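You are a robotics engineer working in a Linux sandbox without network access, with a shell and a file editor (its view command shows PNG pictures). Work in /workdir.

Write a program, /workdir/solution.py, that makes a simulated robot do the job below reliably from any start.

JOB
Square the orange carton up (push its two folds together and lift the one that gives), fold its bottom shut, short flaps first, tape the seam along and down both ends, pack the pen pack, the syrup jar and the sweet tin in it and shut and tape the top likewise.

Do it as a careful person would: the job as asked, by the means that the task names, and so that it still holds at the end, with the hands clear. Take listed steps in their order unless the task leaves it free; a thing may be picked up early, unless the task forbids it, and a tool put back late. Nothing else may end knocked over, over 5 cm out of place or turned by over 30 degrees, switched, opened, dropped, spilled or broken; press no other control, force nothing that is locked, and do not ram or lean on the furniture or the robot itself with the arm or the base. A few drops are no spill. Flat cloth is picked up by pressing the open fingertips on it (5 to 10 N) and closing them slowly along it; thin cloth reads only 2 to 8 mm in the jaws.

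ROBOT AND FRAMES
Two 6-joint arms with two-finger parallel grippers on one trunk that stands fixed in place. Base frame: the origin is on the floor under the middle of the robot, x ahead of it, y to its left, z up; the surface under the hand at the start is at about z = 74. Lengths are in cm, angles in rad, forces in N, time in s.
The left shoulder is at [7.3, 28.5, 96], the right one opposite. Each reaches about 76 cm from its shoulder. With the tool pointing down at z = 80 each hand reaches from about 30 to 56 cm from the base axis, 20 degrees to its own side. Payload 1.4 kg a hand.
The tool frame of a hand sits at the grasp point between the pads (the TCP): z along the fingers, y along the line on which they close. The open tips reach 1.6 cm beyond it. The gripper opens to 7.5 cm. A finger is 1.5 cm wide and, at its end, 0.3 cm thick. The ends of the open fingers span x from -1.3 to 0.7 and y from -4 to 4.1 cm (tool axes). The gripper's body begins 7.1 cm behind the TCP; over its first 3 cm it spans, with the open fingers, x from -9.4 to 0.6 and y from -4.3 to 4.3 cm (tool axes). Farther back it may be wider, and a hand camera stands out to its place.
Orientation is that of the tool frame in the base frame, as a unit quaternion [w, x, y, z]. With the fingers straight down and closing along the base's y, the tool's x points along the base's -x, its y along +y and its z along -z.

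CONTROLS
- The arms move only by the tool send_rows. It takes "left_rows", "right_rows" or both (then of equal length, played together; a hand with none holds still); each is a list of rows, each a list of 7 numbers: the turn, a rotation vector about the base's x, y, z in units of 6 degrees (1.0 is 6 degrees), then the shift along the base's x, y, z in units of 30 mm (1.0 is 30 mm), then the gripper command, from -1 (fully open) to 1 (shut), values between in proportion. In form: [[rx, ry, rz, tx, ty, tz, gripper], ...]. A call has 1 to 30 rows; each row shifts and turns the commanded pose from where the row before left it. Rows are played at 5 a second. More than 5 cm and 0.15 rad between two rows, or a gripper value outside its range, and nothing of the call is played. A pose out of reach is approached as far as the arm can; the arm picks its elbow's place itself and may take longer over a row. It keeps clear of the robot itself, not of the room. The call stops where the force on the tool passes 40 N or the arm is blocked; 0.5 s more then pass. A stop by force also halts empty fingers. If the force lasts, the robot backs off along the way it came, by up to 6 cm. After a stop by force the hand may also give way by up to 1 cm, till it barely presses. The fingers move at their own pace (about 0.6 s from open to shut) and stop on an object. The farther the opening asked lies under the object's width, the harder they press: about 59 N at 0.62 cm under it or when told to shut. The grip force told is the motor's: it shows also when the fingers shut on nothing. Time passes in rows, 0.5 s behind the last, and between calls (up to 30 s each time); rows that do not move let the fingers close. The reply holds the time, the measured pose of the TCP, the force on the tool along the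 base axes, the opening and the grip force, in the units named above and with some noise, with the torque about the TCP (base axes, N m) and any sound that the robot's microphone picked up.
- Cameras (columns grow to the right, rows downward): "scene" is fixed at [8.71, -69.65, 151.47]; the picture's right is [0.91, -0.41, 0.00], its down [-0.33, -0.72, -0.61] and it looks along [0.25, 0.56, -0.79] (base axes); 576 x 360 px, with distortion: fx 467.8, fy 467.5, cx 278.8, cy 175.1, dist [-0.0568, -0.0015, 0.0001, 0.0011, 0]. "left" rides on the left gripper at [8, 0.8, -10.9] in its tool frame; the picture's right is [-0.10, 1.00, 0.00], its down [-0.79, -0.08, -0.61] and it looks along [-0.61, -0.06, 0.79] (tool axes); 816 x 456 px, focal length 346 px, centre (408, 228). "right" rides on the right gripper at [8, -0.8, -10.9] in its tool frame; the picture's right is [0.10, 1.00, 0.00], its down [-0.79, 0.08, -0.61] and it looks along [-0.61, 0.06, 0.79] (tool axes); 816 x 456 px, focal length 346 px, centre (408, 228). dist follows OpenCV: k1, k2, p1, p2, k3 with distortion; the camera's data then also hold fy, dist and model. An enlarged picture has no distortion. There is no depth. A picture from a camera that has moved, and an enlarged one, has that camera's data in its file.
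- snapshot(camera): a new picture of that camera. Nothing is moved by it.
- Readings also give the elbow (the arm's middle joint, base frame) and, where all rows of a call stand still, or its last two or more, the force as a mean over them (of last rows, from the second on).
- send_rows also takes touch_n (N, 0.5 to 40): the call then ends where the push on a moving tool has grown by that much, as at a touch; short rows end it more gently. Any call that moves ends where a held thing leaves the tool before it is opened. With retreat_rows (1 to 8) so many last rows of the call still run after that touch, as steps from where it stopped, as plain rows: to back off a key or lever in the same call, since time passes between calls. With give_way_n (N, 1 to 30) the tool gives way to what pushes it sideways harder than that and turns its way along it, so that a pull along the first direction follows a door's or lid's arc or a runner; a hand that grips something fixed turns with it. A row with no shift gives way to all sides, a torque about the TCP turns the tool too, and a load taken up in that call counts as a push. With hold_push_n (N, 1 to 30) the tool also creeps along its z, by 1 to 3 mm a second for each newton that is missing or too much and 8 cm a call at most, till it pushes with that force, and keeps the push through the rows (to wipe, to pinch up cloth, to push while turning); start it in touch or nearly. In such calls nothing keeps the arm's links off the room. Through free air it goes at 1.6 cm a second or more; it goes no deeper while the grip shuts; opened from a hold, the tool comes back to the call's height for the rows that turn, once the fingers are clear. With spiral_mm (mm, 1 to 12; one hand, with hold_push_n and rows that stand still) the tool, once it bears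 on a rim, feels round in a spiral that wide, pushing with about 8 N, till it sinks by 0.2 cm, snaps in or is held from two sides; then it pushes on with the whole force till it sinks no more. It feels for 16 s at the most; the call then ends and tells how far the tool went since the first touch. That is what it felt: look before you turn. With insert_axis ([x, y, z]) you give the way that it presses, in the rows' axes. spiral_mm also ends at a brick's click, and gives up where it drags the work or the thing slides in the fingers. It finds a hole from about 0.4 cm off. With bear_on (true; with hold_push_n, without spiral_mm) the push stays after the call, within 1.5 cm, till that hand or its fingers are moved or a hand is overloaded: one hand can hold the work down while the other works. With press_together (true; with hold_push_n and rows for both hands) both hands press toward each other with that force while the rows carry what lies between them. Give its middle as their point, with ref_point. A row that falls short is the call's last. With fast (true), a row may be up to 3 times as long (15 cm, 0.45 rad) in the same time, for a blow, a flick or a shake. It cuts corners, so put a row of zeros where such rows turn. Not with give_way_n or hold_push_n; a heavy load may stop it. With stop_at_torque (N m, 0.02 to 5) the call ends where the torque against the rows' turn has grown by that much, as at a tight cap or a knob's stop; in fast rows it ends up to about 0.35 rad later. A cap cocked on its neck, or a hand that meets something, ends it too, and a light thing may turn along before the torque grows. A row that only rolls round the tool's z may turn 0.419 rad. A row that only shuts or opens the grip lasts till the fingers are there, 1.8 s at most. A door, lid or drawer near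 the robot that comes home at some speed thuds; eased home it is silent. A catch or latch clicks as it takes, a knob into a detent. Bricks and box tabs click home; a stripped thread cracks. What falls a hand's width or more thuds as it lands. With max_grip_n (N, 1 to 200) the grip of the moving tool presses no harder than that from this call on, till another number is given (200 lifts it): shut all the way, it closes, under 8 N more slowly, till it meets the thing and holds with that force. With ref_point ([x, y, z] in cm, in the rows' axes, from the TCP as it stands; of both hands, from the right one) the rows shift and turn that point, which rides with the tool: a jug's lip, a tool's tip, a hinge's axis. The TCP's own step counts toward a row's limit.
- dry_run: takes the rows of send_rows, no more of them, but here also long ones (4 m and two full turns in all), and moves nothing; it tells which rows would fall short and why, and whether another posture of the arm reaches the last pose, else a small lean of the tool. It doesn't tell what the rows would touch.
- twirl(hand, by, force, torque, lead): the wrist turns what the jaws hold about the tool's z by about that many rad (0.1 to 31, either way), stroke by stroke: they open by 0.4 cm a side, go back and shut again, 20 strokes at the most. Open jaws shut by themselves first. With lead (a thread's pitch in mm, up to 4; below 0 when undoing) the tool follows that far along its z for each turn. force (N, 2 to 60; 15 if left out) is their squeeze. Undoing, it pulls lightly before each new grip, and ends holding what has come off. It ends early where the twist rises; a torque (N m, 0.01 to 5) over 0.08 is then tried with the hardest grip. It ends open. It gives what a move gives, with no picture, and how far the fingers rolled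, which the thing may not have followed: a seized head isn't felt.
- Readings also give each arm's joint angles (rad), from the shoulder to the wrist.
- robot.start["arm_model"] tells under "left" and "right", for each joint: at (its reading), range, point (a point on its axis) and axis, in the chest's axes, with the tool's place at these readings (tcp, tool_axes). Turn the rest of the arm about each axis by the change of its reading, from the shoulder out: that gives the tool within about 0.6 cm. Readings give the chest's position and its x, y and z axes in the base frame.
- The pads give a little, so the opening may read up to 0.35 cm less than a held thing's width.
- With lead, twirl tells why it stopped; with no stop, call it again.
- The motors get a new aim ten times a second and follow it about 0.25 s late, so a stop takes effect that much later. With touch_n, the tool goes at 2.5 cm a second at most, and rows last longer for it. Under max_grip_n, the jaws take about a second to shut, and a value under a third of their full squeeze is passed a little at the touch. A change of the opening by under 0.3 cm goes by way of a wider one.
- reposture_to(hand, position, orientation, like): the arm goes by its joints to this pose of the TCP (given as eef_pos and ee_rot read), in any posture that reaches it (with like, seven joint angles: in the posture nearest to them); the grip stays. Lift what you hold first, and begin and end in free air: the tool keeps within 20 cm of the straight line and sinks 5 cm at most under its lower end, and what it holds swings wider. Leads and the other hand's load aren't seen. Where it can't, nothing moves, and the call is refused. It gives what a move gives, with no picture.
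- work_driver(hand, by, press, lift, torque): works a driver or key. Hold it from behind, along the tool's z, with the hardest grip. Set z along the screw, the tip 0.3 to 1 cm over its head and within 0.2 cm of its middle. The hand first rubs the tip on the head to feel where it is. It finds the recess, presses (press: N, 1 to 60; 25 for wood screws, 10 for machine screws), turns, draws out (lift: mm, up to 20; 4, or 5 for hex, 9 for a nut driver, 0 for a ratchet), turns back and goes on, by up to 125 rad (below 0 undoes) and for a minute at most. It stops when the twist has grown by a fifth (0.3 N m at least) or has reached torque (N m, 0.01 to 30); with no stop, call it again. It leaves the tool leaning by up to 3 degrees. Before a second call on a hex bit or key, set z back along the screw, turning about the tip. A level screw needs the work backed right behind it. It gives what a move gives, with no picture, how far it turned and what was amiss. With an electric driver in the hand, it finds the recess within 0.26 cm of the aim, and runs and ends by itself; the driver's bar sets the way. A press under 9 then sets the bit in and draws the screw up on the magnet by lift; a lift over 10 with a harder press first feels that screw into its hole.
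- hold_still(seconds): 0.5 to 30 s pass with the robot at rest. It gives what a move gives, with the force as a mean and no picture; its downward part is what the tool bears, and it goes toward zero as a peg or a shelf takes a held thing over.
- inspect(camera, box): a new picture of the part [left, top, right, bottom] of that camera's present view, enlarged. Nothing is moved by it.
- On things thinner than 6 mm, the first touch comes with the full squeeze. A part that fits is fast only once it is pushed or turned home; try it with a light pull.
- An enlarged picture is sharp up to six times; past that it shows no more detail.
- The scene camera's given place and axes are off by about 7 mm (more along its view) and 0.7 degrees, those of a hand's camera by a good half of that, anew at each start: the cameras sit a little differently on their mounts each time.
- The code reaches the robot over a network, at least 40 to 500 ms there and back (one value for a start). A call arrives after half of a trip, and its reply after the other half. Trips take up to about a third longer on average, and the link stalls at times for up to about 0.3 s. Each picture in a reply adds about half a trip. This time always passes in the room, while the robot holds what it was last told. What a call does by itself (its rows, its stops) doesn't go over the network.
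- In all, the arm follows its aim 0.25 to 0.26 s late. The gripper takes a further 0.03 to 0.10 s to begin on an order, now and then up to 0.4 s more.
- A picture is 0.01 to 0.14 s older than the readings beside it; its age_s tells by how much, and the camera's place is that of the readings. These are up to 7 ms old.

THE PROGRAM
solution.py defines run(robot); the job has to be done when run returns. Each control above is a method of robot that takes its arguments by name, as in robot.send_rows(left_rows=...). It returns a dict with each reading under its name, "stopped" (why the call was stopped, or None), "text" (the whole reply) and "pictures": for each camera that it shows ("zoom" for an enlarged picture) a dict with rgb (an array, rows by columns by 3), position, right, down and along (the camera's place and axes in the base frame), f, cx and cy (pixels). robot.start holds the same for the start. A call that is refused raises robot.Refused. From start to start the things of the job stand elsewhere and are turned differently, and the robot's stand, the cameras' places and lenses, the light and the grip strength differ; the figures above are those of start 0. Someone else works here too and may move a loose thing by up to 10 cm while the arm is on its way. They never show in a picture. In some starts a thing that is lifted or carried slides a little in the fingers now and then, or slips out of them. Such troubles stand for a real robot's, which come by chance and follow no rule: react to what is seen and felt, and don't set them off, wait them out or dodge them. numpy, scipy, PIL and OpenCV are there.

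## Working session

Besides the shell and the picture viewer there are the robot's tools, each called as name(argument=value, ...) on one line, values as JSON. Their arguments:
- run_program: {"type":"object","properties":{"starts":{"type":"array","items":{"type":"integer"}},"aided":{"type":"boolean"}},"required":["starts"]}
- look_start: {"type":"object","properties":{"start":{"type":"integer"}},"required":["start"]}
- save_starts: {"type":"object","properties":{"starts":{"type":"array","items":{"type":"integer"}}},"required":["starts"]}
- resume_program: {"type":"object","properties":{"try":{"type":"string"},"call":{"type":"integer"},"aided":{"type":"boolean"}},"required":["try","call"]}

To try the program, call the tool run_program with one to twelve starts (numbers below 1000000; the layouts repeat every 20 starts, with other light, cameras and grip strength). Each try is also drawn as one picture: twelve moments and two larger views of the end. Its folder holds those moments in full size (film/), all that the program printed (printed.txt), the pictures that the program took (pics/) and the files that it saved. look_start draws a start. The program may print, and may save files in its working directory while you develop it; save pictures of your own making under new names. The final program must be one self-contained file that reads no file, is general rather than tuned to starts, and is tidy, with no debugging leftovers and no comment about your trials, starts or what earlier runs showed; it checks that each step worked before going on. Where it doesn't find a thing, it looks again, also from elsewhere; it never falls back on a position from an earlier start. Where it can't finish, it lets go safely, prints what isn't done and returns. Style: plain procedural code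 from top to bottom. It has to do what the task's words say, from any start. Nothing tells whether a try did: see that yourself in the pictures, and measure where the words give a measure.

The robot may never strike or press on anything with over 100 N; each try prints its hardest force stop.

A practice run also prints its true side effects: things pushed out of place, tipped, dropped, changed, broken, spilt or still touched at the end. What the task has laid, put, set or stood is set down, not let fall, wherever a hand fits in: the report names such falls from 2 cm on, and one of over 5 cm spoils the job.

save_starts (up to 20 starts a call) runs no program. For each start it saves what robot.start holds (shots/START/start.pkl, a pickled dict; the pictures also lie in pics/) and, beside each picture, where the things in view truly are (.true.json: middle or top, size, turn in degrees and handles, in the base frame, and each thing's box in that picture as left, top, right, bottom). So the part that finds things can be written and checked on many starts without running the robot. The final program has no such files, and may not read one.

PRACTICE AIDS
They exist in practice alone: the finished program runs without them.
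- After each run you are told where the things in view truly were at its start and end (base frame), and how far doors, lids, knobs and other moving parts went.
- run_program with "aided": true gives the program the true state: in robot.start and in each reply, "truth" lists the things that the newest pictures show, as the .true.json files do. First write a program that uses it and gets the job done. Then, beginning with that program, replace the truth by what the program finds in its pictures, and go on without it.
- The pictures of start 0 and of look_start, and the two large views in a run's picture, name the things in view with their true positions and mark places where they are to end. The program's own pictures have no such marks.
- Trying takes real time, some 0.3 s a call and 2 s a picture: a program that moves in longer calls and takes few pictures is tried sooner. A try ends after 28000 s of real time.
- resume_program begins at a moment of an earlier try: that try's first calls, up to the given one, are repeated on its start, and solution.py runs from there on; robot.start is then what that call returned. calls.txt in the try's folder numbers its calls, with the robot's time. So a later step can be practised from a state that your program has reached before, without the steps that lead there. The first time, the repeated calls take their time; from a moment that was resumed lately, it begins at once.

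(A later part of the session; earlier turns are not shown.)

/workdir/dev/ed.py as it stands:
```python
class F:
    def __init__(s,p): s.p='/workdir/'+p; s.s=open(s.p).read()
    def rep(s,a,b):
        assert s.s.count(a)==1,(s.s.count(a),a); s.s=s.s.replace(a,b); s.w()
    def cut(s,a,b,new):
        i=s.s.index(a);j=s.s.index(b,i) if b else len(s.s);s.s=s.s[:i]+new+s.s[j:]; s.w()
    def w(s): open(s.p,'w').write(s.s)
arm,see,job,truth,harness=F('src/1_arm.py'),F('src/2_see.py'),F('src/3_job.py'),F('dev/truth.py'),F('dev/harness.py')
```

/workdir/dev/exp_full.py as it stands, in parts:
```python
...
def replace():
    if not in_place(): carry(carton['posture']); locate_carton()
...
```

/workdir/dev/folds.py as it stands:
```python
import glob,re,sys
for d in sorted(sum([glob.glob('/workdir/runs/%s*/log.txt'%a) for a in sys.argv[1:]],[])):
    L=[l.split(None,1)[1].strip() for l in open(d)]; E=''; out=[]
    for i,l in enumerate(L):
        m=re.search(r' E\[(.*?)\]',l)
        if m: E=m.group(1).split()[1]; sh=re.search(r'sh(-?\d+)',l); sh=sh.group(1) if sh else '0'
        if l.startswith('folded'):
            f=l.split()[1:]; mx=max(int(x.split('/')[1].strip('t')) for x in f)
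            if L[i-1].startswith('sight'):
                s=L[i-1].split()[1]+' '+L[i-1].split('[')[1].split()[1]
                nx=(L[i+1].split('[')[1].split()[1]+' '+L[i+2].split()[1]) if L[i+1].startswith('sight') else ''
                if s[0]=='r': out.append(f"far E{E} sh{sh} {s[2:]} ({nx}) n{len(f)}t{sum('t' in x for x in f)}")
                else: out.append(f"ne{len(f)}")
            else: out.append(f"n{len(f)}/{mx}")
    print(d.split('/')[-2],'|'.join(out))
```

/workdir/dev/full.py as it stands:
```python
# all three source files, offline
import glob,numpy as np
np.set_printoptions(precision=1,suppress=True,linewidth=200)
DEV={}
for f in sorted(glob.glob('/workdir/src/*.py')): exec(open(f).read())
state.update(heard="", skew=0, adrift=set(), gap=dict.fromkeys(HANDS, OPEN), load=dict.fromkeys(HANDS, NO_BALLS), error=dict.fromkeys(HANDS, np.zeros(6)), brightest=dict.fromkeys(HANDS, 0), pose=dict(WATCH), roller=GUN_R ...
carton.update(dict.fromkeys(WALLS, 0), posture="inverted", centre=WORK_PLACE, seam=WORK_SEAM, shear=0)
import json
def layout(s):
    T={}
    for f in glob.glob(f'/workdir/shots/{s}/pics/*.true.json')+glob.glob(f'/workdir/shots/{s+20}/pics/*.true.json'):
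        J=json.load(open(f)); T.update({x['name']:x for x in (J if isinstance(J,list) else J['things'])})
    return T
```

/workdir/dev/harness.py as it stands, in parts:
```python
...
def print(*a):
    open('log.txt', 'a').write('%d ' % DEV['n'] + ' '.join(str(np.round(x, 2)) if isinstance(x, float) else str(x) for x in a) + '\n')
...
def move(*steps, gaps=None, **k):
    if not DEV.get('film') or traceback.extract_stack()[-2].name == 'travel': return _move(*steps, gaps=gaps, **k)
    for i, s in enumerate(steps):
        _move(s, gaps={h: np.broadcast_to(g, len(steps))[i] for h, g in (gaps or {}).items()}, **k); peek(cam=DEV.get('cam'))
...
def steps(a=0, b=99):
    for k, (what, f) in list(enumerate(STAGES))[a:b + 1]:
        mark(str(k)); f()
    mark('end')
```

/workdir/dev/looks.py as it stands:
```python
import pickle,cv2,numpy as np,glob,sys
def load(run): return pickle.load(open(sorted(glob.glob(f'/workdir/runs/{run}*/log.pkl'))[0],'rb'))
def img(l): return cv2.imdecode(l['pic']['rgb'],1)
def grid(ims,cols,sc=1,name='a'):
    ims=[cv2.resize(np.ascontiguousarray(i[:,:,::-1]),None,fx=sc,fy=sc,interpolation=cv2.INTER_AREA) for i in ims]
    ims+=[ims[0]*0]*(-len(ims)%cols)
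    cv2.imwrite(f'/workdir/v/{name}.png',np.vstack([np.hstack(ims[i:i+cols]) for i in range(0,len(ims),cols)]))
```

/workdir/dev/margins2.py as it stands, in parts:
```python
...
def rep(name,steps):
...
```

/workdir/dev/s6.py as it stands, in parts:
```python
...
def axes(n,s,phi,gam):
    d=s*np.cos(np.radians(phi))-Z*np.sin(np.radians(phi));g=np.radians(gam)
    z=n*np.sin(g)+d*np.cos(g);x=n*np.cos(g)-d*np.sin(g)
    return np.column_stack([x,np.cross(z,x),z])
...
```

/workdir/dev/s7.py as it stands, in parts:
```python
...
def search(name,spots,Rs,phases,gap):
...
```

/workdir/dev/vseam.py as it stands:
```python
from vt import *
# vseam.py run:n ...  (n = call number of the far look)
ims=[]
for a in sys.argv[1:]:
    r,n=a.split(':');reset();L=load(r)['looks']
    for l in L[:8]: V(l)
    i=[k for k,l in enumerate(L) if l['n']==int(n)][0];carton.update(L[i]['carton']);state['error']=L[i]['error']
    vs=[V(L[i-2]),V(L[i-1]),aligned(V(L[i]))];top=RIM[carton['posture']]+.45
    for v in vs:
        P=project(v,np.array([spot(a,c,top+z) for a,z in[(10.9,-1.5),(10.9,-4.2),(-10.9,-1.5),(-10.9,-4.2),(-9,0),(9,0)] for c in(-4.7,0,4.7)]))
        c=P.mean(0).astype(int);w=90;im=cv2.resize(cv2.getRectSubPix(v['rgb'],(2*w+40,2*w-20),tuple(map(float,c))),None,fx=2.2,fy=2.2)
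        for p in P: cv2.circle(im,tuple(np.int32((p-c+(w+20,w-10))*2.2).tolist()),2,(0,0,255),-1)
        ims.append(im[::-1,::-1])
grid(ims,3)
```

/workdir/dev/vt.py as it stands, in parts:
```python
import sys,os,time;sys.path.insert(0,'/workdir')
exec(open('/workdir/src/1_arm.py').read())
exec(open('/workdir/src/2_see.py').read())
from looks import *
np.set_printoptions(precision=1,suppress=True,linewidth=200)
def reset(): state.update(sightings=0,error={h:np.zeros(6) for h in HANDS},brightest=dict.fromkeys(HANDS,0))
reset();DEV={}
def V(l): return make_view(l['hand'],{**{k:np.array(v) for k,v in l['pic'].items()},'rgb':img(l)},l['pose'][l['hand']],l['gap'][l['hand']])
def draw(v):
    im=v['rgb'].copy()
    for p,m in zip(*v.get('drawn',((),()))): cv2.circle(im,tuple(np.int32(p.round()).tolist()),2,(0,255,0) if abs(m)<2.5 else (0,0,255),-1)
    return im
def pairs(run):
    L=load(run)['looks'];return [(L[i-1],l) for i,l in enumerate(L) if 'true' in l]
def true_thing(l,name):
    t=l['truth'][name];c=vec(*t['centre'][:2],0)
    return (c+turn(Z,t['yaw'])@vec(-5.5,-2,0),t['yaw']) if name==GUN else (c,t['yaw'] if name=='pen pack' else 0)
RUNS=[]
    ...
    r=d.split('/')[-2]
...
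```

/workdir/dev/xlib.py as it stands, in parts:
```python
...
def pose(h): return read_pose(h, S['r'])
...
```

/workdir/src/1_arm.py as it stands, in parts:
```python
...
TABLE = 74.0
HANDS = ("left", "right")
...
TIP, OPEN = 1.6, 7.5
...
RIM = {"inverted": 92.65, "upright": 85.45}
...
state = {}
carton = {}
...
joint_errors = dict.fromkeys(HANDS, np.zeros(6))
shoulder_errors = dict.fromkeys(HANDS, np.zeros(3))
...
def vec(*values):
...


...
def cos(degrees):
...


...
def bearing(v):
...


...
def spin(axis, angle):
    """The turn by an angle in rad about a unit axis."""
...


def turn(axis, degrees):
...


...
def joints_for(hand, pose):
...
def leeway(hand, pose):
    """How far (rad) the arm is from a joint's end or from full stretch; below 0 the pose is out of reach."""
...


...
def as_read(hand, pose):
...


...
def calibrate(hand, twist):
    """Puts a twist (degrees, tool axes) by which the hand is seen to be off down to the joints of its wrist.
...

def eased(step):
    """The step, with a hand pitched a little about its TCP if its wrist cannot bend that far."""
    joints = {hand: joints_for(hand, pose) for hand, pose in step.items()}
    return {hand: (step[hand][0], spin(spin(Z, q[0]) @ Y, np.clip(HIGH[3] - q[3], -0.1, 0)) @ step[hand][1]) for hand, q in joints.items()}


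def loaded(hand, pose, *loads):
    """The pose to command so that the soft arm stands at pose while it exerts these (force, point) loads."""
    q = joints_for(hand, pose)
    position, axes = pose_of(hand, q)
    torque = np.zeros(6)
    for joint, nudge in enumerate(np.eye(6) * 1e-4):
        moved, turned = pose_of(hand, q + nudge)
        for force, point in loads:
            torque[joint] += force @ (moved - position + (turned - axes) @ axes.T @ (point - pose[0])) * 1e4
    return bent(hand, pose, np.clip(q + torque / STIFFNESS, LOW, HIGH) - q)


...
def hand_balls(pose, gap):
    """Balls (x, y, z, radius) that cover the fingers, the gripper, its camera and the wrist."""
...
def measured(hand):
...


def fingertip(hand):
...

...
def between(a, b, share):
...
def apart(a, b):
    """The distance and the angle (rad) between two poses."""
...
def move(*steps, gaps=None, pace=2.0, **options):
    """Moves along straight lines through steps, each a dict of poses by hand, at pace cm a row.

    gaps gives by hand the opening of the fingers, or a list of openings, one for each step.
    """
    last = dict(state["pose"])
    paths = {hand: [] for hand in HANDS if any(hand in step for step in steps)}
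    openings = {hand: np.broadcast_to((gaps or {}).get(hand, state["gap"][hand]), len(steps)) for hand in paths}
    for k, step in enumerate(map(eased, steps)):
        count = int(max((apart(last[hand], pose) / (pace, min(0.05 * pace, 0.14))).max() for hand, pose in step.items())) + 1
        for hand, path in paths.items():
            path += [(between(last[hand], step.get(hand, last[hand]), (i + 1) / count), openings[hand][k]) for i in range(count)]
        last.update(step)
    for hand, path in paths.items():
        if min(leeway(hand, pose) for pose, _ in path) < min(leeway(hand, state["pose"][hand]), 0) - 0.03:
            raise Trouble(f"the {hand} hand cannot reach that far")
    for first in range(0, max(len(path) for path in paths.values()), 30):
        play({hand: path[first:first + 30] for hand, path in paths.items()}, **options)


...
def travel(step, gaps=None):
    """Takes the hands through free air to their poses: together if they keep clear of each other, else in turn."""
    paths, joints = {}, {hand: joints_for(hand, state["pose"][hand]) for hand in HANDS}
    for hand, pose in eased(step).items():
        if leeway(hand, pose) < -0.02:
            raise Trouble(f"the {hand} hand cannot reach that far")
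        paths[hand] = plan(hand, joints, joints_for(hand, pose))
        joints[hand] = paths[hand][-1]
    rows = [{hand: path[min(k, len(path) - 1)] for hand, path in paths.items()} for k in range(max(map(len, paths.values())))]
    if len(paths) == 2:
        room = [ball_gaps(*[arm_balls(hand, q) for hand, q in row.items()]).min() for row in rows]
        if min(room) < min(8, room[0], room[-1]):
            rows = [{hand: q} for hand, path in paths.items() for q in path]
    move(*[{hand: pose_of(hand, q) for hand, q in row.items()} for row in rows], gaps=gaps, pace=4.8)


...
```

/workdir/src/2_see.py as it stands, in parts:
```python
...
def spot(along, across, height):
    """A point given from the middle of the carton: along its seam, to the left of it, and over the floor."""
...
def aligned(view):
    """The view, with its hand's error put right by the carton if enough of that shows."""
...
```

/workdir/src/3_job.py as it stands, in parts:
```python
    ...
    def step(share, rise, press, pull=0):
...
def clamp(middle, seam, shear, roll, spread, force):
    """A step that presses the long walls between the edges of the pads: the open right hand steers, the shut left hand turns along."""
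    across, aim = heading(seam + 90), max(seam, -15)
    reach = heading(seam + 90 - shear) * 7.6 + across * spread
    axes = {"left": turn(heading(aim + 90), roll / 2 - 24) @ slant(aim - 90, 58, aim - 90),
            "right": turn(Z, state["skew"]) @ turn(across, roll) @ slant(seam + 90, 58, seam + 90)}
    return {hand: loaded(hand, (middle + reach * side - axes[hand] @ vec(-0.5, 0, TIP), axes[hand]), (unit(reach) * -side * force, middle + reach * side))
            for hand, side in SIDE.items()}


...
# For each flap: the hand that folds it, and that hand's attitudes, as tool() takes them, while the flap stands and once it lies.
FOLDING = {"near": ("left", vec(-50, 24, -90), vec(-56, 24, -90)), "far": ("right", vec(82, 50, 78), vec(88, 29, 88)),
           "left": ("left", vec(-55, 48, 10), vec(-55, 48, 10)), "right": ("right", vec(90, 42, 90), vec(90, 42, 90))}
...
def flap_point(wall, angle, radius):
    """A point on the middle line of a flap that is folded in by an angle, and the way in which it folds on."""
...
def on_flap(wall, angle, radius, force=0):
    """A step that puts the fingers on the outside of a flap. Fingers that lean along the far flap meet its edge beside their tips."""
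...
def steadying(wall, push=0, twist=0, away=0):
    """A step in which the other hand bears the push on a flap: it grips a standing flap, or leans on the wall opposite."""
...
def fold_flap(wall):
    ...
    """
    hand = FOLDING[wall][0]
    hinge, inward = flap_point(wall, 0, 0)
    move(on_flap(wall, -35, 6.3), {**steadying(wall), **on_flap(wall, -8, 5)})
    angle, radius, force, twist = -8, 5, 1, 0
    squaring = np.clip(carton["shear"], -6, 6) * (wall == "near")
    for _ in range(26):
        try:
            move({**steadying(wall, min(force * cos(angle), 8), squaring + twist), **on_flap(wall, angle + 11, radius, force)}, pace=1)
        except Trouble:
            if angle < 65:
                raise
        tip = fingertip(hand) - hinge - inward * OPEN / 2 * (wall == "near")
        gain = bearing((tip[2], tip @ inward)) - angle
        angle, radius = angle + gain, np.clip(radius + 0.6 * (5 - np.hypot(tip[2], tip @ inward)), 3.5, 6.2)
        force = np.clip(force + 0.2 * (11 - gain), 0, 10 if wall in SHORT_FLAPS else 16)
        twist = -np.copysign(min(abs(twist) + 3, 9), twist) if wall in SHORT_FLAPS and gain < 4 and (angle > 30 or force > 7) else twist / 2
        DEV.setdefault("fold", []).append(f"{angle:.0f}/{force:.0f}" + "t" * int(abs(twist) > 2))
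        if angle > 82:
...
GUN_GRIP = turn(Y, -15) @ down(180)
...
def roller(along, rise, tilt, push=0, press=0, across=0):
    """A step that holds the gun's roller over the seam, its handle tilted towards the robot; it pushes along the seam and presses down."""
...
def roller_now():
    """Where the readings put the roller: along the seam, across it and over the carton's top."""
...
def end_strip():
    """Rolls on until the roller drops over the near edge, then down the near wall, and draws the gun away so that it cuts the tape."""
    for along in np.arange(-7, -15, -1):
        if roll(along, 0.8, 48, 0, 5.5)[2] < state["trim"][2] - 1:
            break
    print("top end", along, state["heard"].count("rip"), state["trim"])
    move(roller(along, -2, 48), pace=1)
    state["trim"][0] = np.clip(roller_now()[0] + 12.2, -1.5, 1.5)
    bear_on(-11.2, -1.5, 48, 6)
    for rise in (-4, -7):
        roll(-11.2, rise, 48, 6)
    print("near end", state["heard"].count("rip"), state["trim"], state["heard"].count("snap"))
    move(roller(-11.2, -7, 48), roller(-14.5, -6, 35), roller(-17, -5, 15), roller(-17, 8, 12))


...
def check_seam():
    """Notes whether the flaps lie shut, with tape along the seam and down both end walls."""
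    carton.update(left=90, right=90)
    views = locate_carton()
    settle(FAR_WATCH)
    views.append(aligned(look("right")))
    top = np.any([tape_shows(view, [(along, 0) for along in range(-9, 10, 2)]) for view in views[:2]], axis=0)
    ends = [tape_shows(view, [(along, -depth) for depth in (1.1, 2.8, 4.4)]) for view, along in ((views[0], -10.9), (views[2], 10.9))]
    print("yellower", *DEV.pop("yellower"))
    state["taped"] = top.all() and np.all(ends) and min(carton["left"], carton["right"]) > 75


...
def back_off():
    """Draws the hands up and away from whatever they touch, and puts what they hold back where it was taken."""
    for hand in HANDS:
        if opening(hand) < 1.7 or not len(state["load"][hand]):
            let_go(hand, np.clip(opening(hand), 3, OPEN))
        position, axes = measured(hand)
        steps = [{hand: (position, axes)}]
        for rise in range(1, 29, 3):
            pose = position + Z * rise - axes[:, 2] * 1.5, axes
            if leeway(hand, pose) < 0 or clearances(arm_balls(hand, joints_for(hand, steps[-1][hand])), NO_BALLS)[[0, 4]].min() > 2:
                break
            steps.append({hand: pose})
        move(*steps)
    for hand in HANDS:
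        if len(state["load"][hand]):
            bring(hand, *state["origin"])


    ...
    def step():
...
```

```bash
cd /workdir && python3 - <<'E'
s=open('dev/vt.py').read()
s=s.replace("def V(l): return","def V(l,cal=True):\n    if cal and 'cal' in l: joint_errors.update(l['cal'][0]);shoulder_errors.update(l['cal'][1])\n    return")
open('dev/vt.py','w').write(s)
s=open('dev/vseam.py').read()
s=s.replace(";state['error']=L[i]['error']","").replace("vs=[V(L[i-2]),V(L[i-1]),aligned(V(L[i]))]","vs=[aligned(V(L[i-k])) for k in (2,1)]").replace("cv2.getRectSubPix(v['rgb']","cv2.getRectSubPix(v['rgb']").replace("grid(ims,3)","grid(ims,2)")
open('dev/vseam.py','w').write(s)
E
./py dev/vseam.py 081_start21:266 081_start21:802 081_start49:222
```

```text
(no output)
```

View /workdir/v/a.png

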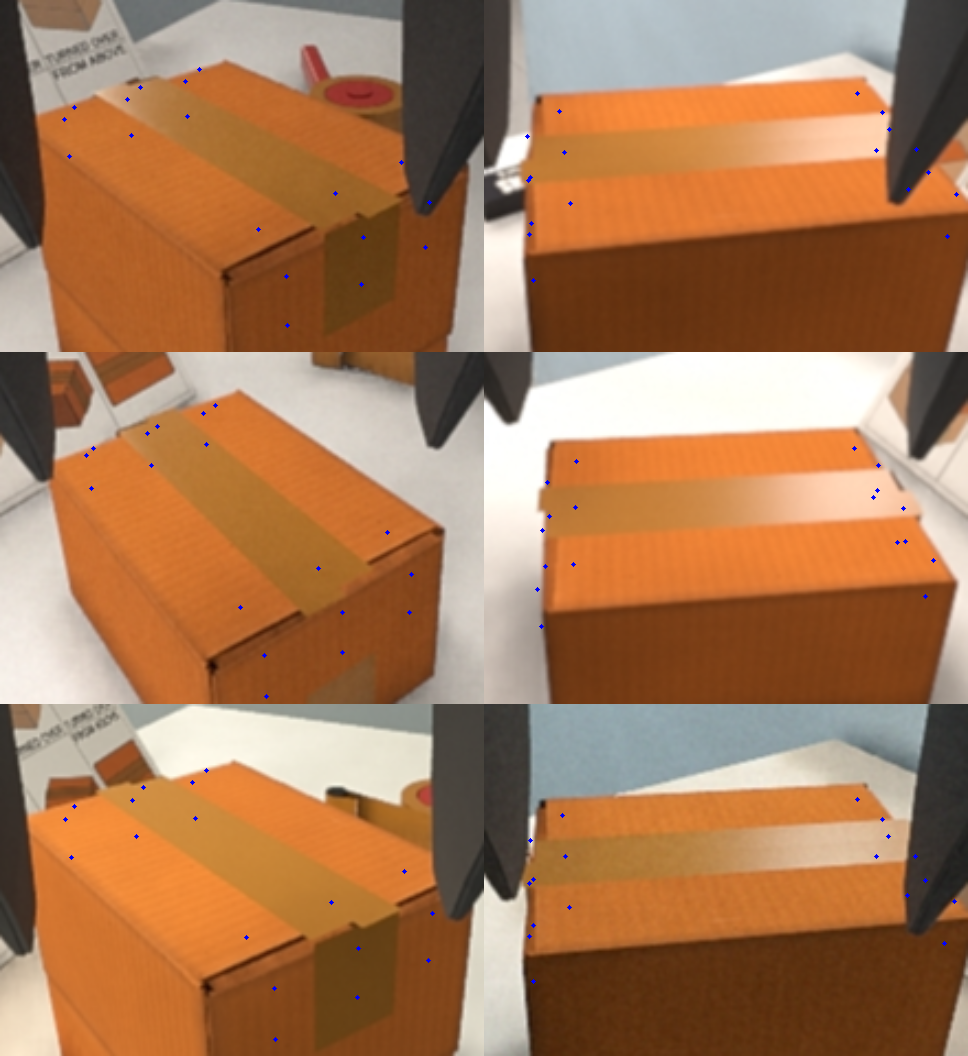

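```bash
cd /workdir && cat > dev/rl.py <<'E'
# rl.py run from to : roller place, gun tilt, force
from full import *
from looks import load
D=load(sys.argv[1]);a,b=map(int,sys.argv[2:4])
l=[l for l in D['looks'] if l['n']<=a][-1];carton.update(l['carton']);joint_errors.update(l['cal'][0]);shoulder_errors.update(l['cal'][1])
for r in D['log']:
    if a<=r['n']<=b and 'left_eef_pos' in r:
        state['reply']=r;T=turn(Z,carton['seam']);A=T.T@measured('right')[1]@GUN_GRIP.T
        print(r['n'],r['by'][-4],roller_now(),'tilt %.0f'%bearing((-A[2,0],A[0,0])),'axis',A[:,2]*57,'F',vec(*r['right_ft_force'])@T,'L',(fingertip('left')-spot(0,0,RIM[carton['posture']]))@T,r.get('heard',''))
E
./py dev/rl.py 081_start21 782 791; echo; ./py dev/rl.py 081_start47 467 476; echo;  ./py dev/rl.py 081_start21 245 251; grep -h " ! " runs/081_start25/log.txt | head -2 | cut -c1-330;  grep -h " ! " runs/081_start51/log.txt | tail -1 | cut -c1-330; ./lg 081_start44 . 60 170 | cut -c1-1500
```

```text
90   ! ['fold_flap', 'move', 'move', 'play'] {'left hand out of reach, approached as far as the arm can': 'row 1 (row 1: the arm would meet the other arm; short by 0.4 cm and 0.017 rad)'}
122   ! ['fold_flap', 'move', 'move', 'play'] {'left hand out of reach, approached as far as the arm can': 'row 1 (row 1: the arm would meet the other arm; short by 0.4 cm and 0.017 rad)'}
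501   ! ['back_off', 'move', 'move', 'play'] {'left hand out of reach, approached as far as the arm can': 'row 3 (row 3: joint 4 at its end (1 is at the shoulder); short by 2.0 cm and 0.035 rad)'}
#### 081_start44
63 fla [30.5 -33.3] se-11 fl0.94 tu0.46 E[-1.5 0.6] -0 0|70 fla [39.9 -10.3] se-10 sh12 fl0.97 E[-0.4 0.8] 1 0|76 cal [2.4 0.2 -1.3] [0.6 -3.8 0.4]|76 fla [38.4 -9.8] se-1 sh12 fl0.98 E[-0.2 0.9] 2 0|85 down 0 -0.09 36.21|86 pushed 0.12 35.79|87 lifted 15 0.8 10.82|92 ! [square_up, move, move, play] {heard: thud}|95 fla [38.7 -13.1] sh12 fl0.98 tu0.40 E[-0.4 1.1] 0 0|101 fla [38.2 -10.7] se2 sh12 fl0.98 E[-0.3 0.9] 1 0|110 down 0 -0.07 36.05|111 pushed 0.13 35.71|112 lifted 15 0.31 10.39|113 lifted 20 0.39 10.68|114 ! [square_up, move, move, play] {stopped: stopped in row 24 (right hand): force on tool passed its limit at 40 N |114 T: square carton up: stopped in row 24 (right hand): force on tool passed its limit at 40 N |115 trouble [38.8 -12.4] se-2 l [0. 11.6 7.8] F[0.8 0.9 0.5] r [-0.3 -18.4 0.7] F[-0.9 -0.4 0.1]|124 fla [38. -18.] se-3 sh12 fl0.97 tu0.43 E[-0. 0.8] 2 0|130 fla [37.9 -10.5] se1 sh12 fl0.98 E[-0.4 0.7] 1 0|139 down 0 -0.06 36.39|140 pushed 0.21 35.87|141 lifted 15 0.32 10.37|142 lifted 20 1.11 10.92|144 ! [square_up, move, move, play] {stopped: stopped in row 27 (left hand): force on tool passed its limit at 40 N |144 T: square carton up: stopped in row 27 (left hand): force on tool passed its limit at 40 N |145 trouble [38. -13.8] se-2 l [0.5 4.1 22.3] F[-4.1 2.5 -0.8] r [0.2 -6.2 3.6] F[-4.7 1.2 2.3]|150 ! [travel, move, move, play] {heard: thud}|154 fla [36.2 -9.3] se17 sh12 fl0.98 tu0.47 E[0.1 0.8] 1 0|160 fla [37.3 -10.1] se1 sh12 fl0.98 E[-0.3 0.9] 
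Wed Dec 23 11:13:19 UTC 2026Traceback (most recent call last):
  File "/workdir/dev/rl.py", line 4, in <module>
    D=load(sys.argv[1]);a,b=map(int,sys.argv[2:4])
           ^^^
NameError: name 'sys' is not defined. Did you forget to import 'sys'?
Traceback (most recent call last):
  File "/workdir/dev/rl.py", line 4, in <module>
    D=load(sys.argv[1]);a,b=map(int,sys.argv[2:4])
           ^^^
NameError: name 'sys' is not defined. Did you forget to import 'sys'?
Traceback (most recent call last):
  File "/workdir/dev/rl.py", line 4, in <module>
    D=load(sys.argv[1]);a,b=map(int,sys.argv[2:4])
           ^^^
NameError: name 'sys' is not defined. Did you forget to import 'sys'?
```

```bash
cd /workdir && sed -i 's/^import glob,numpy/import sys,glob,numpy/' dev/full.py; ./py dev/rl.py 081_start21 782 791; echo; ./py dev/rl.py 081_start47 468 476; echo;  ./py dev/rl.py 081_start21 246 251; for r in runs/079* runs/081*; do echo -n "${r:5}: "; grep -E "^[0-9]+ (down|pushed|lifted)" $r/log.txt | awk '/down/{printf "d%s,%s ",$4,$5} /pushed/{printf "p%s,%s ",$3,$4} /lifted/{printf "L%s ",$4} END{print ""}'; done
```

```text
782 roll [-9.7  0.1  1.2] tilt 48 axis [ -1.1 -57.    0.2] F [0.7 1.6 0.9] L [ 0.7  5.6 -0.1] rip
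783 roll [-10.5   0.2   1.2] tilt 49 axis [ -0.7 -57.    0.3] F [ 2.2 -3.  -0.3] L [ 0.7  5.6 -0.1] 
784 roll [-13.1  -0.7  -1.1] tilt 46 axis [  0.  -56.9   2.6] F [ 0.5 -0.9 -2.1] L [ 0.7  5.6 -0.1] 
785 end_strip [-12.7   1.5  -1. ] tilt 47 axis [  0.4 -57.   -1.3] F [ 2.3 -4.1 -2. ] L [ 0.7  5.6 -0.1] 
786 roll [-12.2   1.7  -0.8] tilt 47 axis [  0.8 -57.   -1.3] F [-3.4  2.7 -4.8] L [ 0.7  5.6 -0.1] 
787 roll [-11.7   1.7  -0.6] tilt 48 axis [  0.6 -57.   -1.3] F [-8.2  1.4 -3.8] L [ 0.7  5.5 -0.2] 
788 roll [-11.7   1.7  -0.6] tilt 48 axis [  0.6 -57.   -1.3] F [-7.9  2.1 -3.8] L [ 0.7  5.6 -0.2] 
789 roll [-11.8   1.9  -2.5] tilt 48 axis [  0.4 -57.   -1.8] F [-4.6 -1.9 -0.8] L [ 0.7  5.5 -0.2] 
790 roll [-11.9   1.9  -5.6] tilt 47 axis [  0.3 -57.   -1.9] F [-5.5 -0.5  0.5] L [ 0.7  5.6 -0.2] 
791 end_strip [-17.6   1.5   8.4] tilt 12 axis [  0.  -57.   -0.9] F [  0.7  -1.2 -10.3] L [ 0.7  5.5 -0.2] snap

468 roll [-10.2  -0.5   1.2] tilt 49 axis [ -0.2 -57.    0.7] F [ 1.7 -1.6  0.1] L [ 0.3  5.9 -0.5] rip
469 roll [-12.5  -0.7  -0.9] tilt 47 axis [  0.4 -57.    2.2] F [ 2.  -2.2 -3.4] L [ 0.3  5.9 -0.5] 
470 end_strip [-12.1   0.5  -1.4] tilt 48 axis [  0.5 -57.   -0.3] F [-1.8  3.1 -0.9] L [ 0.3  5.9 -0.5] 
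471 roll [-12.    0.8  -1.2] tilt 47 axis [  1.4 -57.   -0.1] F [-1.8  1.5 -6.3] L [ 0.3  5.9 -0.5] 
472 roll [-11.6   0.   -1. ] tilt 47 axis [  0.7 -57.   -0.5] F [-7.   1.5 -8.4] L [ 0.4  5.9 -0.5] rip
473 roll [-11.6  -0.5  -1.1] tilt 48 axis [  0.3 -57.   -0.1] F [-6.   2.9 -4.8] L [ 0.4  5.9 -0.5] 
474 roll [-11.6  -0.4  -3.3] tilt 48 axis [  0.2 -57.   -0.4] F [-5.  -0.9 -0.7] L [ 0.4  5.9 -0.5] rip
475 roll [-11.7  -0.4  -6.3] tilt 48 axis [  0.2 -57.   -0.7] F [-5.6 -0.7 -0.9] L [ 0.4  5.9 -0.5] rip, snap, rip
476 end_strip [-17.4  -0.4   8.5] tilt 12 axis [  0.2 -57.   -0.4] F [-0.3 -2.5 -8. ] L [ 0.4  5.9 -0.5] snap

246 end_strip [-12.6   1.4  -1. ] tilt 48 axis [  0.6 -57.   -0.9] F [ 0.3 -1.1 -1.6] L [ 0.6  5.8 -0.2] 
247 roll [-12.1   1.4  -1. ] tilt 48 axis [  0.6 -57.   -0.5] F [-1.8  1.4 -6.1] L [ 0.6  5.8 -0.2] 
248 roll [-11.6   1.3  -0.6] tilt 48 axis [ -0.1 -57.   -0.9] F [-5.1  0.9 -9.6] L [ 0.6  5.8 -0.2] rip
249 roll [-11.6   1.3  -0.6] tilt 48 axis [ -0.1 -57.   -0.7] F [-6.6  0.8 -5.3] L [ 0.6  5.8 -0.2] 
250 roll [-11.6   1.   -2.4] tilt 48 axis [ -0.1 -57.   -2.2] F [-5.9  2.5 -2.3] L [ 0.6  5.8 -0.2] rip
251 roll [-11.7   0.5  -5.1] tilt 48 axis [  0.3 -56.9  -2.6] F [-6.1 -0.5 -1.9] L [ 0.6  5.8 -0.2] rip
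079_start21: d-0.07,36.22 p0.15,35.86 L1.46 
079_start25: d-0.08,37.02 p0.07,36.72 L1.49 
079_start40: 
079_start44: d0.01,36.03 p0.35,35.6 L1.1 
079_start46: d-0.05,36.28 p0.21,35.86 L0.94 
079_start47: d0.07,36.08 p0.34,35.7 L1.11 
079_start49: d-0.14,36.36 p0.08,35.91 L1.12 
079_start50: d-0.14,36.27 p0.06,35.94 L1.06 
079_start51: d-0.05,36.64 p0.25,36.28 L4.48 d-0.08,36.73 p0.11,36.24 L0.87 
079_start52: d0.02,36.51 p0.12,36.25 L1.34 
079_start53: d-0.04,36.22 p0.25,35.84 L1.33 
079_start54: d-0.2,36.9 p0.08,36.51 L1.1 
081_start21: d-0.09,36.39 p0.07,36.0 L1.19 
081_start25: d-0.11,36.41 p0.09,36.0 L1.28 
081_start40: d-0.08,36.32 p0.08,35.92 L1.14 
081_start44: d-0.08,36.34 p0.22,35.8 L0.34 L0.5 L2.21 d-0.09,36.21 p0.12,35.79 L0.8 d-0.07,36.05 p0.13,35.71 L0.31 L0.39 d-0.06,36.39 p0.21,35.87 L0.32 L1.11 d-0.05,36.17 p0.14,35.49 
081_start46: d-0.06,36.24 p0.13,35.82 L1.51 
081_start47: d-0.11,36.33 p0.1,35.92 L1.4 
081_start49: d-0.1,36.35 p0.06,35.96 L1.22 
081_start51: d-0.07,36.3 p0.12,35.82 L1.25 
081_start52: 
081_start53: d-0.13,36.41 p0.14,35.98 L1.44 
```

```bash
cd /workdir; cat > dev/sq.py <<'E'
from full import *
from looks import load
np.set_printoptions(precision=2)
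for a in sys.argv[1:]:
  run,a,b=a.split(':');D=load(run);a,b=int(a),int(b);print(run)
  l=[l for l in D['looks'] if l['n']<=a and 'true' in l][-1];carton.update(l['true']);l=[l for l in D['looks'] if l['n']>a][0]
  if 'cal' in l: joint_errors.update(l['cal'][0]);shoulder_errors.update(l['cal'][1])
  for r in D['log']:
    if a<=r['n']<=b and 'left_eef_pos' in r:
        state['reply']=r;T=turn(Z,carton['seam'])
        print(r['n'],*[f"{h[0]} {(fingertip(h)-spot(0,0,TABLE))@T} z{(measured(h)[1][:,2]@T*57).round()[:2]} F{(vec(*r[h+'_ft_force'])@T).round()}" for h in HANDS])
E
grep -h lifted runs/081_start44/log.txt runs/081_start46/log.txt runs/079_start44/log.txt | awk '{printf "%s ",$1}'
```

```text
--
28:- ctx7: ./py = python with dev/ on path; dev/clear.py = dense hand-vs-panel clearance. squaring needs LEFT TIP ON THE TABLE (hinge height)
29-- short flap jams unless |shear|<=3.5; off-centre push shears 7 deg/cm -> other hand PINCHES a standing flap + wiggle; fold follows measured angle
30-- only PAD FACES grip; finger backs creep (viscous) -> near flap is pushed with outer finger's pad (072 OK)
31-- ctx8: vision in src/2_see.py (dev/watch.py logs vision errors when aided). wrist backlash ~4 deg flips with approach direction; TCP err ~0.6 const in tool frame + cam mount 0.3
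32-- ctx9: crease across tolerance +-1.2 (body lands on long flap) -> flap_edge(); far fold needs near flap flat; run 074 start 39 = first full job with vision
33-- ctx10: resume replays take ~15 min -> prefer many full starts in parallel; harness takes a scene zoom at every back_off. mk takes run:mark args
52 53 55 87 112 113 141 142 67 51 
```

```bash
cd /workdir && ./py dev/sq.py 081_start44:50:53 081_start44:110:112 081_start46:65:67 081_start47:$(( $(grep lifted runs/081_start47/log.txt | cut -d' ' -f1) - 2 )):$(grep lifted runs/081_start47/log.txt | cut -d' ' -f1)
```

```text
081_start44
50 l [-0.55 17.91 -0.17] z[  1. -36.] F[0. 1. 4.] r [  0.28 -18.41   0.62] z[-0. 37.] F[ 3. -2.  2.]
51 l [-0.61 17.47  0.14] z[  1. -37.] F[ 1.  3. -0.] r [  0.2  -18.32   0.61] z[-1. 37.] F[-0. -3.  5.]
52 l [-0.46 15.65 10.28] z[  3. -36.] F[-2. 12.  1.] r [  0.24 -18.44   0.57] z[-0. 36.] F[ 2. -6.  7.]
53 l [-0.48 15.35 10.47] z[  3. -37.] F[ 1. 10.  1.] r [  0.24 -18.52   0.57] z[-0. 36.] F[ 2. -8.  7.]
081_start44
110 l [-0.68 17.66 -0.13] z[  1. -36.] F[0. 0. 5.] r [ -0.02 -18.37   0.63] z[-0. 36.] F[-0. -0.  4.]
111 l [-0.69 17.4   0.07] z[  1. -37.] F[1. 6. 0.] r [ -0.   -18.3    0.62] z[-0. 37.] F[-0. -4.  5.]
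112 l [-0.51 15.49 10.33] z[  3. -36.] F[-0. 14.  2.] r [  0.01 -18.54   0.59] z[-0. 36.] F[-0. -6.  6.]
081_start46
65 l [ 0.46 17.27 -0.18] z[  1. -36.] F[1. 1. 2.] r [  0.92 -18.96   0.6 ] z[-0. 37.] F[ 0. -0.  3.]
66 l [ 0.34 16.93  0.02] z[  0. -37.] F[-2.  3.  0.] r [  0.9  -18.87   0.64] z[-0. 37.] F[ 2. -5.  3.]
67 l [ 0.06 13.8  10.97] z[  2. -38.] F[6. 7. 0.] r [  0.88 -18.89   0.58] z[-0. 37.] F[-0. -5.  6.]
081_start47
74 l [ 0.18 17.04 -0.34] z[ -1. -36.] F[0. 0. 5.] r [ -0.07 -19.28   0.37] z[ 1. 37.] F[-0. -2.  2.]
75 l [ 0.23 16.7  -0.13] z[ -1. -37.] F[-1.  4.  1.] r [ -0.09 -19.22   0.32] z[ 1. 36.] F[ 2. -6.  4.]
76 l [ 0.08 13.68 10.76] z[  1. -38.] F[-1.  7.  1.] r [ -0.11 -19.21   0.29] z[ 1. 36.] F[ 2. -6.  6.]
```

```bash
cd /workdir
grep -h " ! " runs/081_start51/log.txt | grep "joint 4" | head -2 | cut -c1-260; ./lg 081_start51 . 478 490 | cut -c1-500; cat > /tmp/t.py <<'E'
from full import *
from looks import load
np.set_printoptions(precision=2)
D=load('081_start51')
for r in D['log']:
    if 486<=r['n']<=492 and 'left_eef_pos' in r: print(r['n'],r['by'][-4:-1],r['left_joint angles'],r['right_joint angles'])
D=load('081_start25');l=[l for l in D['looks'] if l['n']<=122][-1];carton.update(l['carton']);joint_errors.update(l['cal'][0]);shoulder_errors.update(l['cal'][1]);print(carton)
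hinge,inward=flap_point('near',0,0)
for r in D['log']:
    if (78<=r['n']<=90 or 110<=r['n']<=122) and 'fold_flap' in r['by']:
        state['reply']=r;tip=fingertip('left')-hinge-inward*OPEN/2;print(round(bearing((tip[2],tip@inward))),end=' ')
print()
for lying in ((-65,22),(-56,24),(-45,30),(-65,32)):
  FOLDING['near'][2][:2]=lying
  for ang in (45,60,80):
    s={**steadying('near',min(8,10*cos(ang)),0),**on_flap('near',ang+11,5,10)};B=[hand_balls(as_read(h,s[h]),OPEN*(h=='left')) for h in HANDS]
    G=np.linalg.norm(B[0][:,None,:3]-B[1][None,:,:3],axis=2)-B[0][:,None,3]-B[1][None,:,3];print(lying,ang,G.min().round(1),np.unravel_index(G.argmin(),G.shape),G[3,3].round(1),end=' | ')
  print()
E
./py /tmp/t.py | sed 's/np.int64//g'
```

```text
489   ! ['carry', 'move', 'move', 'play'] {'left hand out of reach, approached as far as the arm can': 'row 29 (row 29: joint 4 at its end (1 is at the shoulder); short by 0.4 cm and 0.035 rad)'}
492   ! ['back_off', 'move', 'move', 'play'] {'left hand out of reach, approached as far as the arm can': 'row 1 (row 1: joint 4 at its end (1 is at the shoulder); short by 0.9 cm and 0.017 rad)'}
#### 081_start51
480 grip tape gun 2.18|486 gun 35,-50,49 .95 E0.5|#7@486|488 clamp 16.81|489 ! [carry, move, move, play] {left hand out of reach, approached as far as arm can: row 29 (row 29: joint 4 at its end (1 is at shoulder); short by 0.4 cm and 0.035 rad)}|489 T: turn carton: row 29 (row 29: joint 4 at its end (1 is at shoulder); short by 0.4 cm and 0.035 rad).|490 trouble [39.8 0.7] sh2 fa93 ne90 le90 ri90 l [3.7 7.7 1.5] F[-5.6 3.7 -4. ] r [-1.3 -7.1 -2.7] F[-3.9 -10. 2.6]|
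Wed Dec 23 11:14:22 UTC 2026
487 ['travel', 'move', 'move'] [0.127, 0.602, 0.0, 1.714, 0.644, 0.309, -2.051] [0.614, 0.093, 0.0, 2.976, -1.1, 1.442, -0.759]
488 ['carry', 'move', 'move'] [0.218, 0.527, 0.0, 1.869, 0.269, 0.339, -1.784] [0.709, 0.192, 0.0, 2.841, -1.08, 1.539, -0.705]
489 ['carry', 'move', 'move'] [0.211, 0.855, 0.0, 0.988, 1.457, 0.384, -1.782] [0.26, 0.267, 0.0, 2.272, -0.154, 0.436, -0.044]
491 ['back_off', 'back_off', 'let_go'] [0.211, 0.857, 0.0, 0.984, 1.461, 0.368, -1.784] [0.26, 0.274, 0.0, 2.272, -0.129, 0.454, -0.038]
492 ['back_off', 'move', 'move'] [0.211, 0.866, 0.0, 0.946, 1.482, 0.363, -1.778] [0.26, 0.274, 0.0, 2.272, -0.134, 0.456, -0.038]
{'far': 0, 'near': 0, 'left': np.float64(-4.439625126705448), 'right': np.float64(0.7965202687260906), 'posture': 'inverted', 'centre': array([40.57,  1.39,  0.  ]), 'seam': np.float64(-25.045025034888898), 'shear': np.float64(2.8494966045249432)}
-10 -1 4 8 14 23 32 37 44 51 59 61 -10 8 15 23 28 34 41 47 54 62 62 
(-65, 22) 45 0.3 ((10), (4)) 6.6 | (-65, 22) 60 0.8 ((11), (9)) 7.1 | (-65, 22) 80 3.4 ((3), (13)) 8.6 | 
(-56, 24) 45 0.6 ((10), (9)) 7.6 | (-56, 24) 60 1.7 ((11), (9)) 8.1 | (-56, 24) 80 4.8 ((3), (13)) 9.7 | 
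(-45, 30) 45 1.8 ((10), (9)) 10.0 | (-45, 30) 60 3.6 ((11), (9)) 10.6 | (-45, 30) 80 7.3 ((13), (12)) 12.3 | 
(-65, 32) 45 1.4 ((13), (13)) 10.1 | (-65, 32) 60 2.5 ((11), (9)) 10.6 | (-65, 32) 80 6.0 ((13), (11)) 12.1 | 
```

```bash
cd /workdir && cat > /tmp/e.py <<'E'
from ed import *
arm.cut('def eased','def loaded','''def eased(hand, pose):
    """The pose, with the fingers pitched outwards a little if that is what it takes to reach it."""
    hinge = spin(Z, joints_for(hand, pose)[0]) @ Y
    trials = ((pose[0], turn(hinge, -pitch) @ pose[1]) for pitch in range(13))
    return next((trial for trial in trials if leeway(hand, trial) > 0.03), pose)


''')
arm.rep("    for k, step in enumerate(map(eased, steps)):\n","    for k, wanted in enumerate(steps):\n        step = {hand: eased(hand, pose) for hand, pose in wanted.items()}\n")
arm.rep("    for hand, pose in eased(step).items():\n","    for hand, wanted in step.items():\n        pose = eased(hand, wanted)\n")
arm.rep('''            row = int(re.search(r"\\d+", short[0]).group())
            for hand, path in paths.items():
                state["pose"][hand] = between(path[row - 2][0] if row > 1 else before[hand], path[row - 1][0], 0.5)
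''','''            row, lack = int(re.search(r"\\d+", short[0]).group()), max(map(float, re.findall(r"([\\d.]+) cm", short[0])), default=0)
            for hand, path in paths.items():
                start, end = path[row - 2][0] if row > 1 else before[hand], path[row - 1][0]
                halted = any(key.startswith(hand) and "out of reach" in key for key in reply)
                state["pose"][hand] = between(end, start, halted * min(lack / (apart(start, end)[0] + 0.01), 1))
''')
job.rep("roll / 2 - 24)","0.4 * roll - 27)")
job.rep("vec(-56, 24, -90)","vec(-45, 29, -90)")
job.rep("min(force * cos(angle), 8)","min(force * cos(angle + 11), 8)")
job.rep("            if angle < 65:","            if angle < 55:")
job.rep("    move(roller(along, -2, 48), pace=1)\n","    state[\"trim\"][1] = 0\n    move(roller(along, -2, 48), pace=1)\n")
job.rep("(1.1, 2.8, 4.4)","(1.5, 3, 4.5)")
job.rep('carton["right"]) > 75','carton["right"]) > 60')
job.rep('''            pose = position + Z * rise - axes[:, 2] * 1.5, axes
''','''            pose = eased(hand, (position + Z * rise - axes[:, 2] * 1.5, axes))
''')
job.rep('''            steps.append({hand: pose})
        move(*steps)
''','''            steps.append({hand: pose})
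        with suppress(Trouble):
            move(*steps)
''')
E
./py /tmp/e.py; ./py dev/margins2.py | sed -n 3,6p; grep -h "left the tool" runs/081*/log.txt | grep " ! " | cut -c1-170; ./lg 081_start53 . 808 841 | cut -c1-900; ./lg 081_start52 . 5 12 | cut -c1-400; python3 dev/folds.py 081 | grep -v start25 | cut -c1-330
```

```text
upend                  |  0.22 l+6#6 |  0.27 l+3#0 |  0.22 l+6#6 |  0.22 l+6#6 |  0.17 l+4#6
onend                  |  0.19 l+6#0 |  0.27 l+6#0 |  0.18 l+6#0 |  0.20 l+6#0 |  0.16 l+6#0
upright                |  0.19 l+6#0 |  0.27 l+6#0 |  0.18 l+6#0 |  0.20 l+6#0 |  0.16 l+6#0
inv                    |  0.19 l+6#0 |  0.26 l+6#0 |  0.18 l+6#0 |  0.19 l+6#0 |  0.16 l+6#0
255   ! ['tape', 'move', 'move', 'play'] {'stopped': 'stopped in row 18 (right hand): the held thing left the tool; the commanded pose is now the measured one', 'stopped 
458   ! ['tape', 'move', 'move', 'play'] {'stopped': 'stopped in row 15 (right hand): the held thing left the tool; the commanded pose is now the measured one', 'stopped 
295   ! ['travel', 'move', 'move', 'play'] {'stopped': 'stopped in row 1 (left hand): the held thing left the tool; the commanded pose is now the measured one', 'stopped 
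317   ! ['travel', 'move', 'move', 'play'] {'stopped': 'stopped in row 8 (left hand): the held thing left the tool; the commanded pose is now the measured one', 'stopped 
814   ! ['tape', 'move', 'move', 'play'] {'stopped': 'stopped in row 2 (right hand): the held thing left the tool; the commanded pose is now the measured one', 'stopped i
#### 081_start53
810 ! [roll, move, move, play] {heard: rip, snap, rip}|810 near end 16 [-0.1 -0.2 -0. ] 1|811 ! [end_strip, move, move, play] {heard: snap}|814 ! [tape, move, move, play] {stopped: stopped in row 2 (right hand): held thing left tool|814 T: tape seam: stopped in row 2 (right hand): held thing left tool|815 trouble [40.6 0.4] se-25 sh-3 fa93 ne91 le90 ri90 l [0.8 10.6 4.6] F[0.5 -0.3 -0.3] r [18.8 -27.2 17.9] F[2.7 1.7 2. ]|823 upr [40.8 0.6] se-25 sh-3 fa90 ne90 le72 ri86 up0.99 E[0.1 0.2] 0 -0|825 yellower 7777777776 7778888998 787 667|827 gun NOT .31 |829 gun NOT .26 |831 gun NOT .00 |833 gun NOT .24 |835 gun NOT .35 |837 gun NOT .30 |839 gun NOT .00 |841 gun NOT .23 |841 EXC Defeat(the tape gun cannot be found) [experiment:1648, steps:1624, tape_seam:1496, attempt:1427, step:1487, lay_gun:1481, find:716]|
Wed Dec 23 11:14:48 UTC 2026
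#### 081_start52
6 pen 55,2,83 .89 E1.4|6 jar 30,9 .87 E0.6|6 tin 38,4 .88 E1.0|6 gun 44,-65,1 .92 E1.7|#1@6|8 pen 55,3,79 .92 E0.6|11 grip pen pack 4.45|11 T: move goods aside: left hand cannot reach that far.|12 trouble [38.9 -23.4] se3 l [17.4 27. 0.8] F[-10.5 2.8 2.1] r [-17.2 -17.4 25.3] F[1.2 0.1 0.4]|
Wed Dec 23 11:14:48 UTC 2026
081_start21 ne12|ne10|far E-0. sh3 0.5 (-0.3 0.35) n10t0|n11/9|n13/12|ne12|far E0.5 sh-3 0.1 (-0. -0.45) n11t0|n11/8|n12/10
081_start40 n18/10|ne10|ne10|far E0.1 sh2 0.2 (0.1 0.1) n10t0|n11/9|n12/9|n15/10|far E0.4 sh-3 0.1 (0.2 -0.15) n11t0|n11/8|n12/9
081_start44 
081_start46 ne14|far E0. sh2 0.4 (-0.8 -0.0) n10t1|n11/8|n12/9
081_start47 ne13|far E-0.2 sh2 -0.1 (-0.1 0.75) n11t0|n12/10|n13/12|ne13|far E0.1 sh-3 -0.2 (-0.3 -0.5) n11t1|n12/10|n14/13
081_start49 ne12|far E-0.2 sh2 -0.1 (-0.6 -0.2) n10t0|n11/8|n12/9
081_start51 ne12|far E-0.3 sh1 0.1 (0.1 -0.1) n10t0|n12/9|n12/10
081_start52 
081_start53 ne12|far E0. sh2 0. (-0.7 0.65) n10t1|n11/9|n12/10|ne13|far E-0. sh-3 -0.2 (0.1 -0.6) n11t1|n12/9|n13/13
```

```bash
cd /workdir && ./lg 081_start21 . 66 90 | cut -c1-700;  ./lg 081_start40 . 80 136 | cut -c1-1500; grep -h pinched runs/081*/log.txt | awk '{printf "%s/%s ",$3,$4}'
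```

```text
#### 081_start21
66 inv [40.5 0.9] se-24 sh3 le-5 tu0.52 in0.96 E[0.2 -0.2] 0 -1|#4@66|70 sight l 0.7 [0.1 -0.7 0.2]|83 folded -2/2 2/3 6/5 13/6 23/6 31/6 38/7 44/8 52/9 62/9 73/9 92/7|86 sight l 0.84 [0.1 -1.1 0.1]|86 edge -1.3 0.39|88 pinched 3.32 1.21 2.4|90 T: fold flaps: fingers did not pinch near flap.|
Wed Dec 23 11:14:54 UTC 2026
#### 081_start40
91 ! [fold_flap, move, move, play] {left hand out of reach, approached as far as arm can: row 1 (row 1: arm would meet other arm; short by 0.5 cm and 0.017 rad)}|92 ! [fold_flap, move, move, play] {left hand out of reach, approached as far as arm can: row 1 (row 1: arm would meet other arm; short by 0.3 cm and 0.017 rad)}|94 ! [fold_flap, move, move, play] {left hand out of reach, approached as far as arm can: row 1 (row 1: arm would meet other arm; short by 0.4 cm and 0.017 rad)}|95 ! [fold_flap, move, move, play] {stopped: stopped in row 4 (left hand): arm was blocked (arm near other arm)|96 ! [fold_flap, move, move, play] {left hand out of reach, approached as far as arm can: row 3 (row 3: arm would meet other arm; short by 0.6 cm and 0.017 rad)}|97 folded -0/2 4/3 7/5 11/6 16/7 27/7 36/8 43/8 50/9 59/10 66/10 66/10t 68/10t 74/10t 74/10t 71/10t 78/10t 108/6t|100 sight l 0.88 [-0.5 -1. 0.2]|100 edge -1.55 0.4|102 pinched 3.13 1.06 3.0|104 T: fold flaps: fingers did not pinch near flap.|105 trouble [39.8 0.6] se-20 sh2 fa-1 ne90 l [-10.8 -0.2 8.4] F[-1.8 -0.1 -2. ] r [10.2 -0. 4.5] F[0.4 0.3 -0.2]|114 cal [-3.9 0.8 -2.6] [1.8 -1. 4. ]|114 inv [39.8 0.5] se-20 sh1 ne48 le2 ri3 in0.96 E[0.1 -0. ] -0 -1 n90|118 sight l 0.77 [0.1 -0.6 0.3]|129 folded 6/0 14/1 23/1 32/2 41/2 49/3 57/3 66/4 73/5 85/4|132 sight l 0.86 [-0.5 -0.3 0.3]|132 edge -0.9 0.48|134 pinched 3.58 1.04 2.6|136 T: fold flaps: fingers did not pinch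 near flap.|
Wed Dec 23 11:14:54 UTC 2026
3.32/1.21 3.7/0.95 2.96/1.52 2.89/0.81 2.23/1.28 3.13/1.06 3.58/1.04 3.64/0.98 2.67/1.39 2.22/0.66 2.83/1.48 3.12/0.84 3.11/1.53 3.07/0.84 2.72/1.22 2.61/0.72 2.49/1.33 3.06/0.86 2.66/1.38 3.1/0.8 2.45/1.24 3.1/0.82 2.7/1.22 3.02/0.81 2.1/0.98 
```

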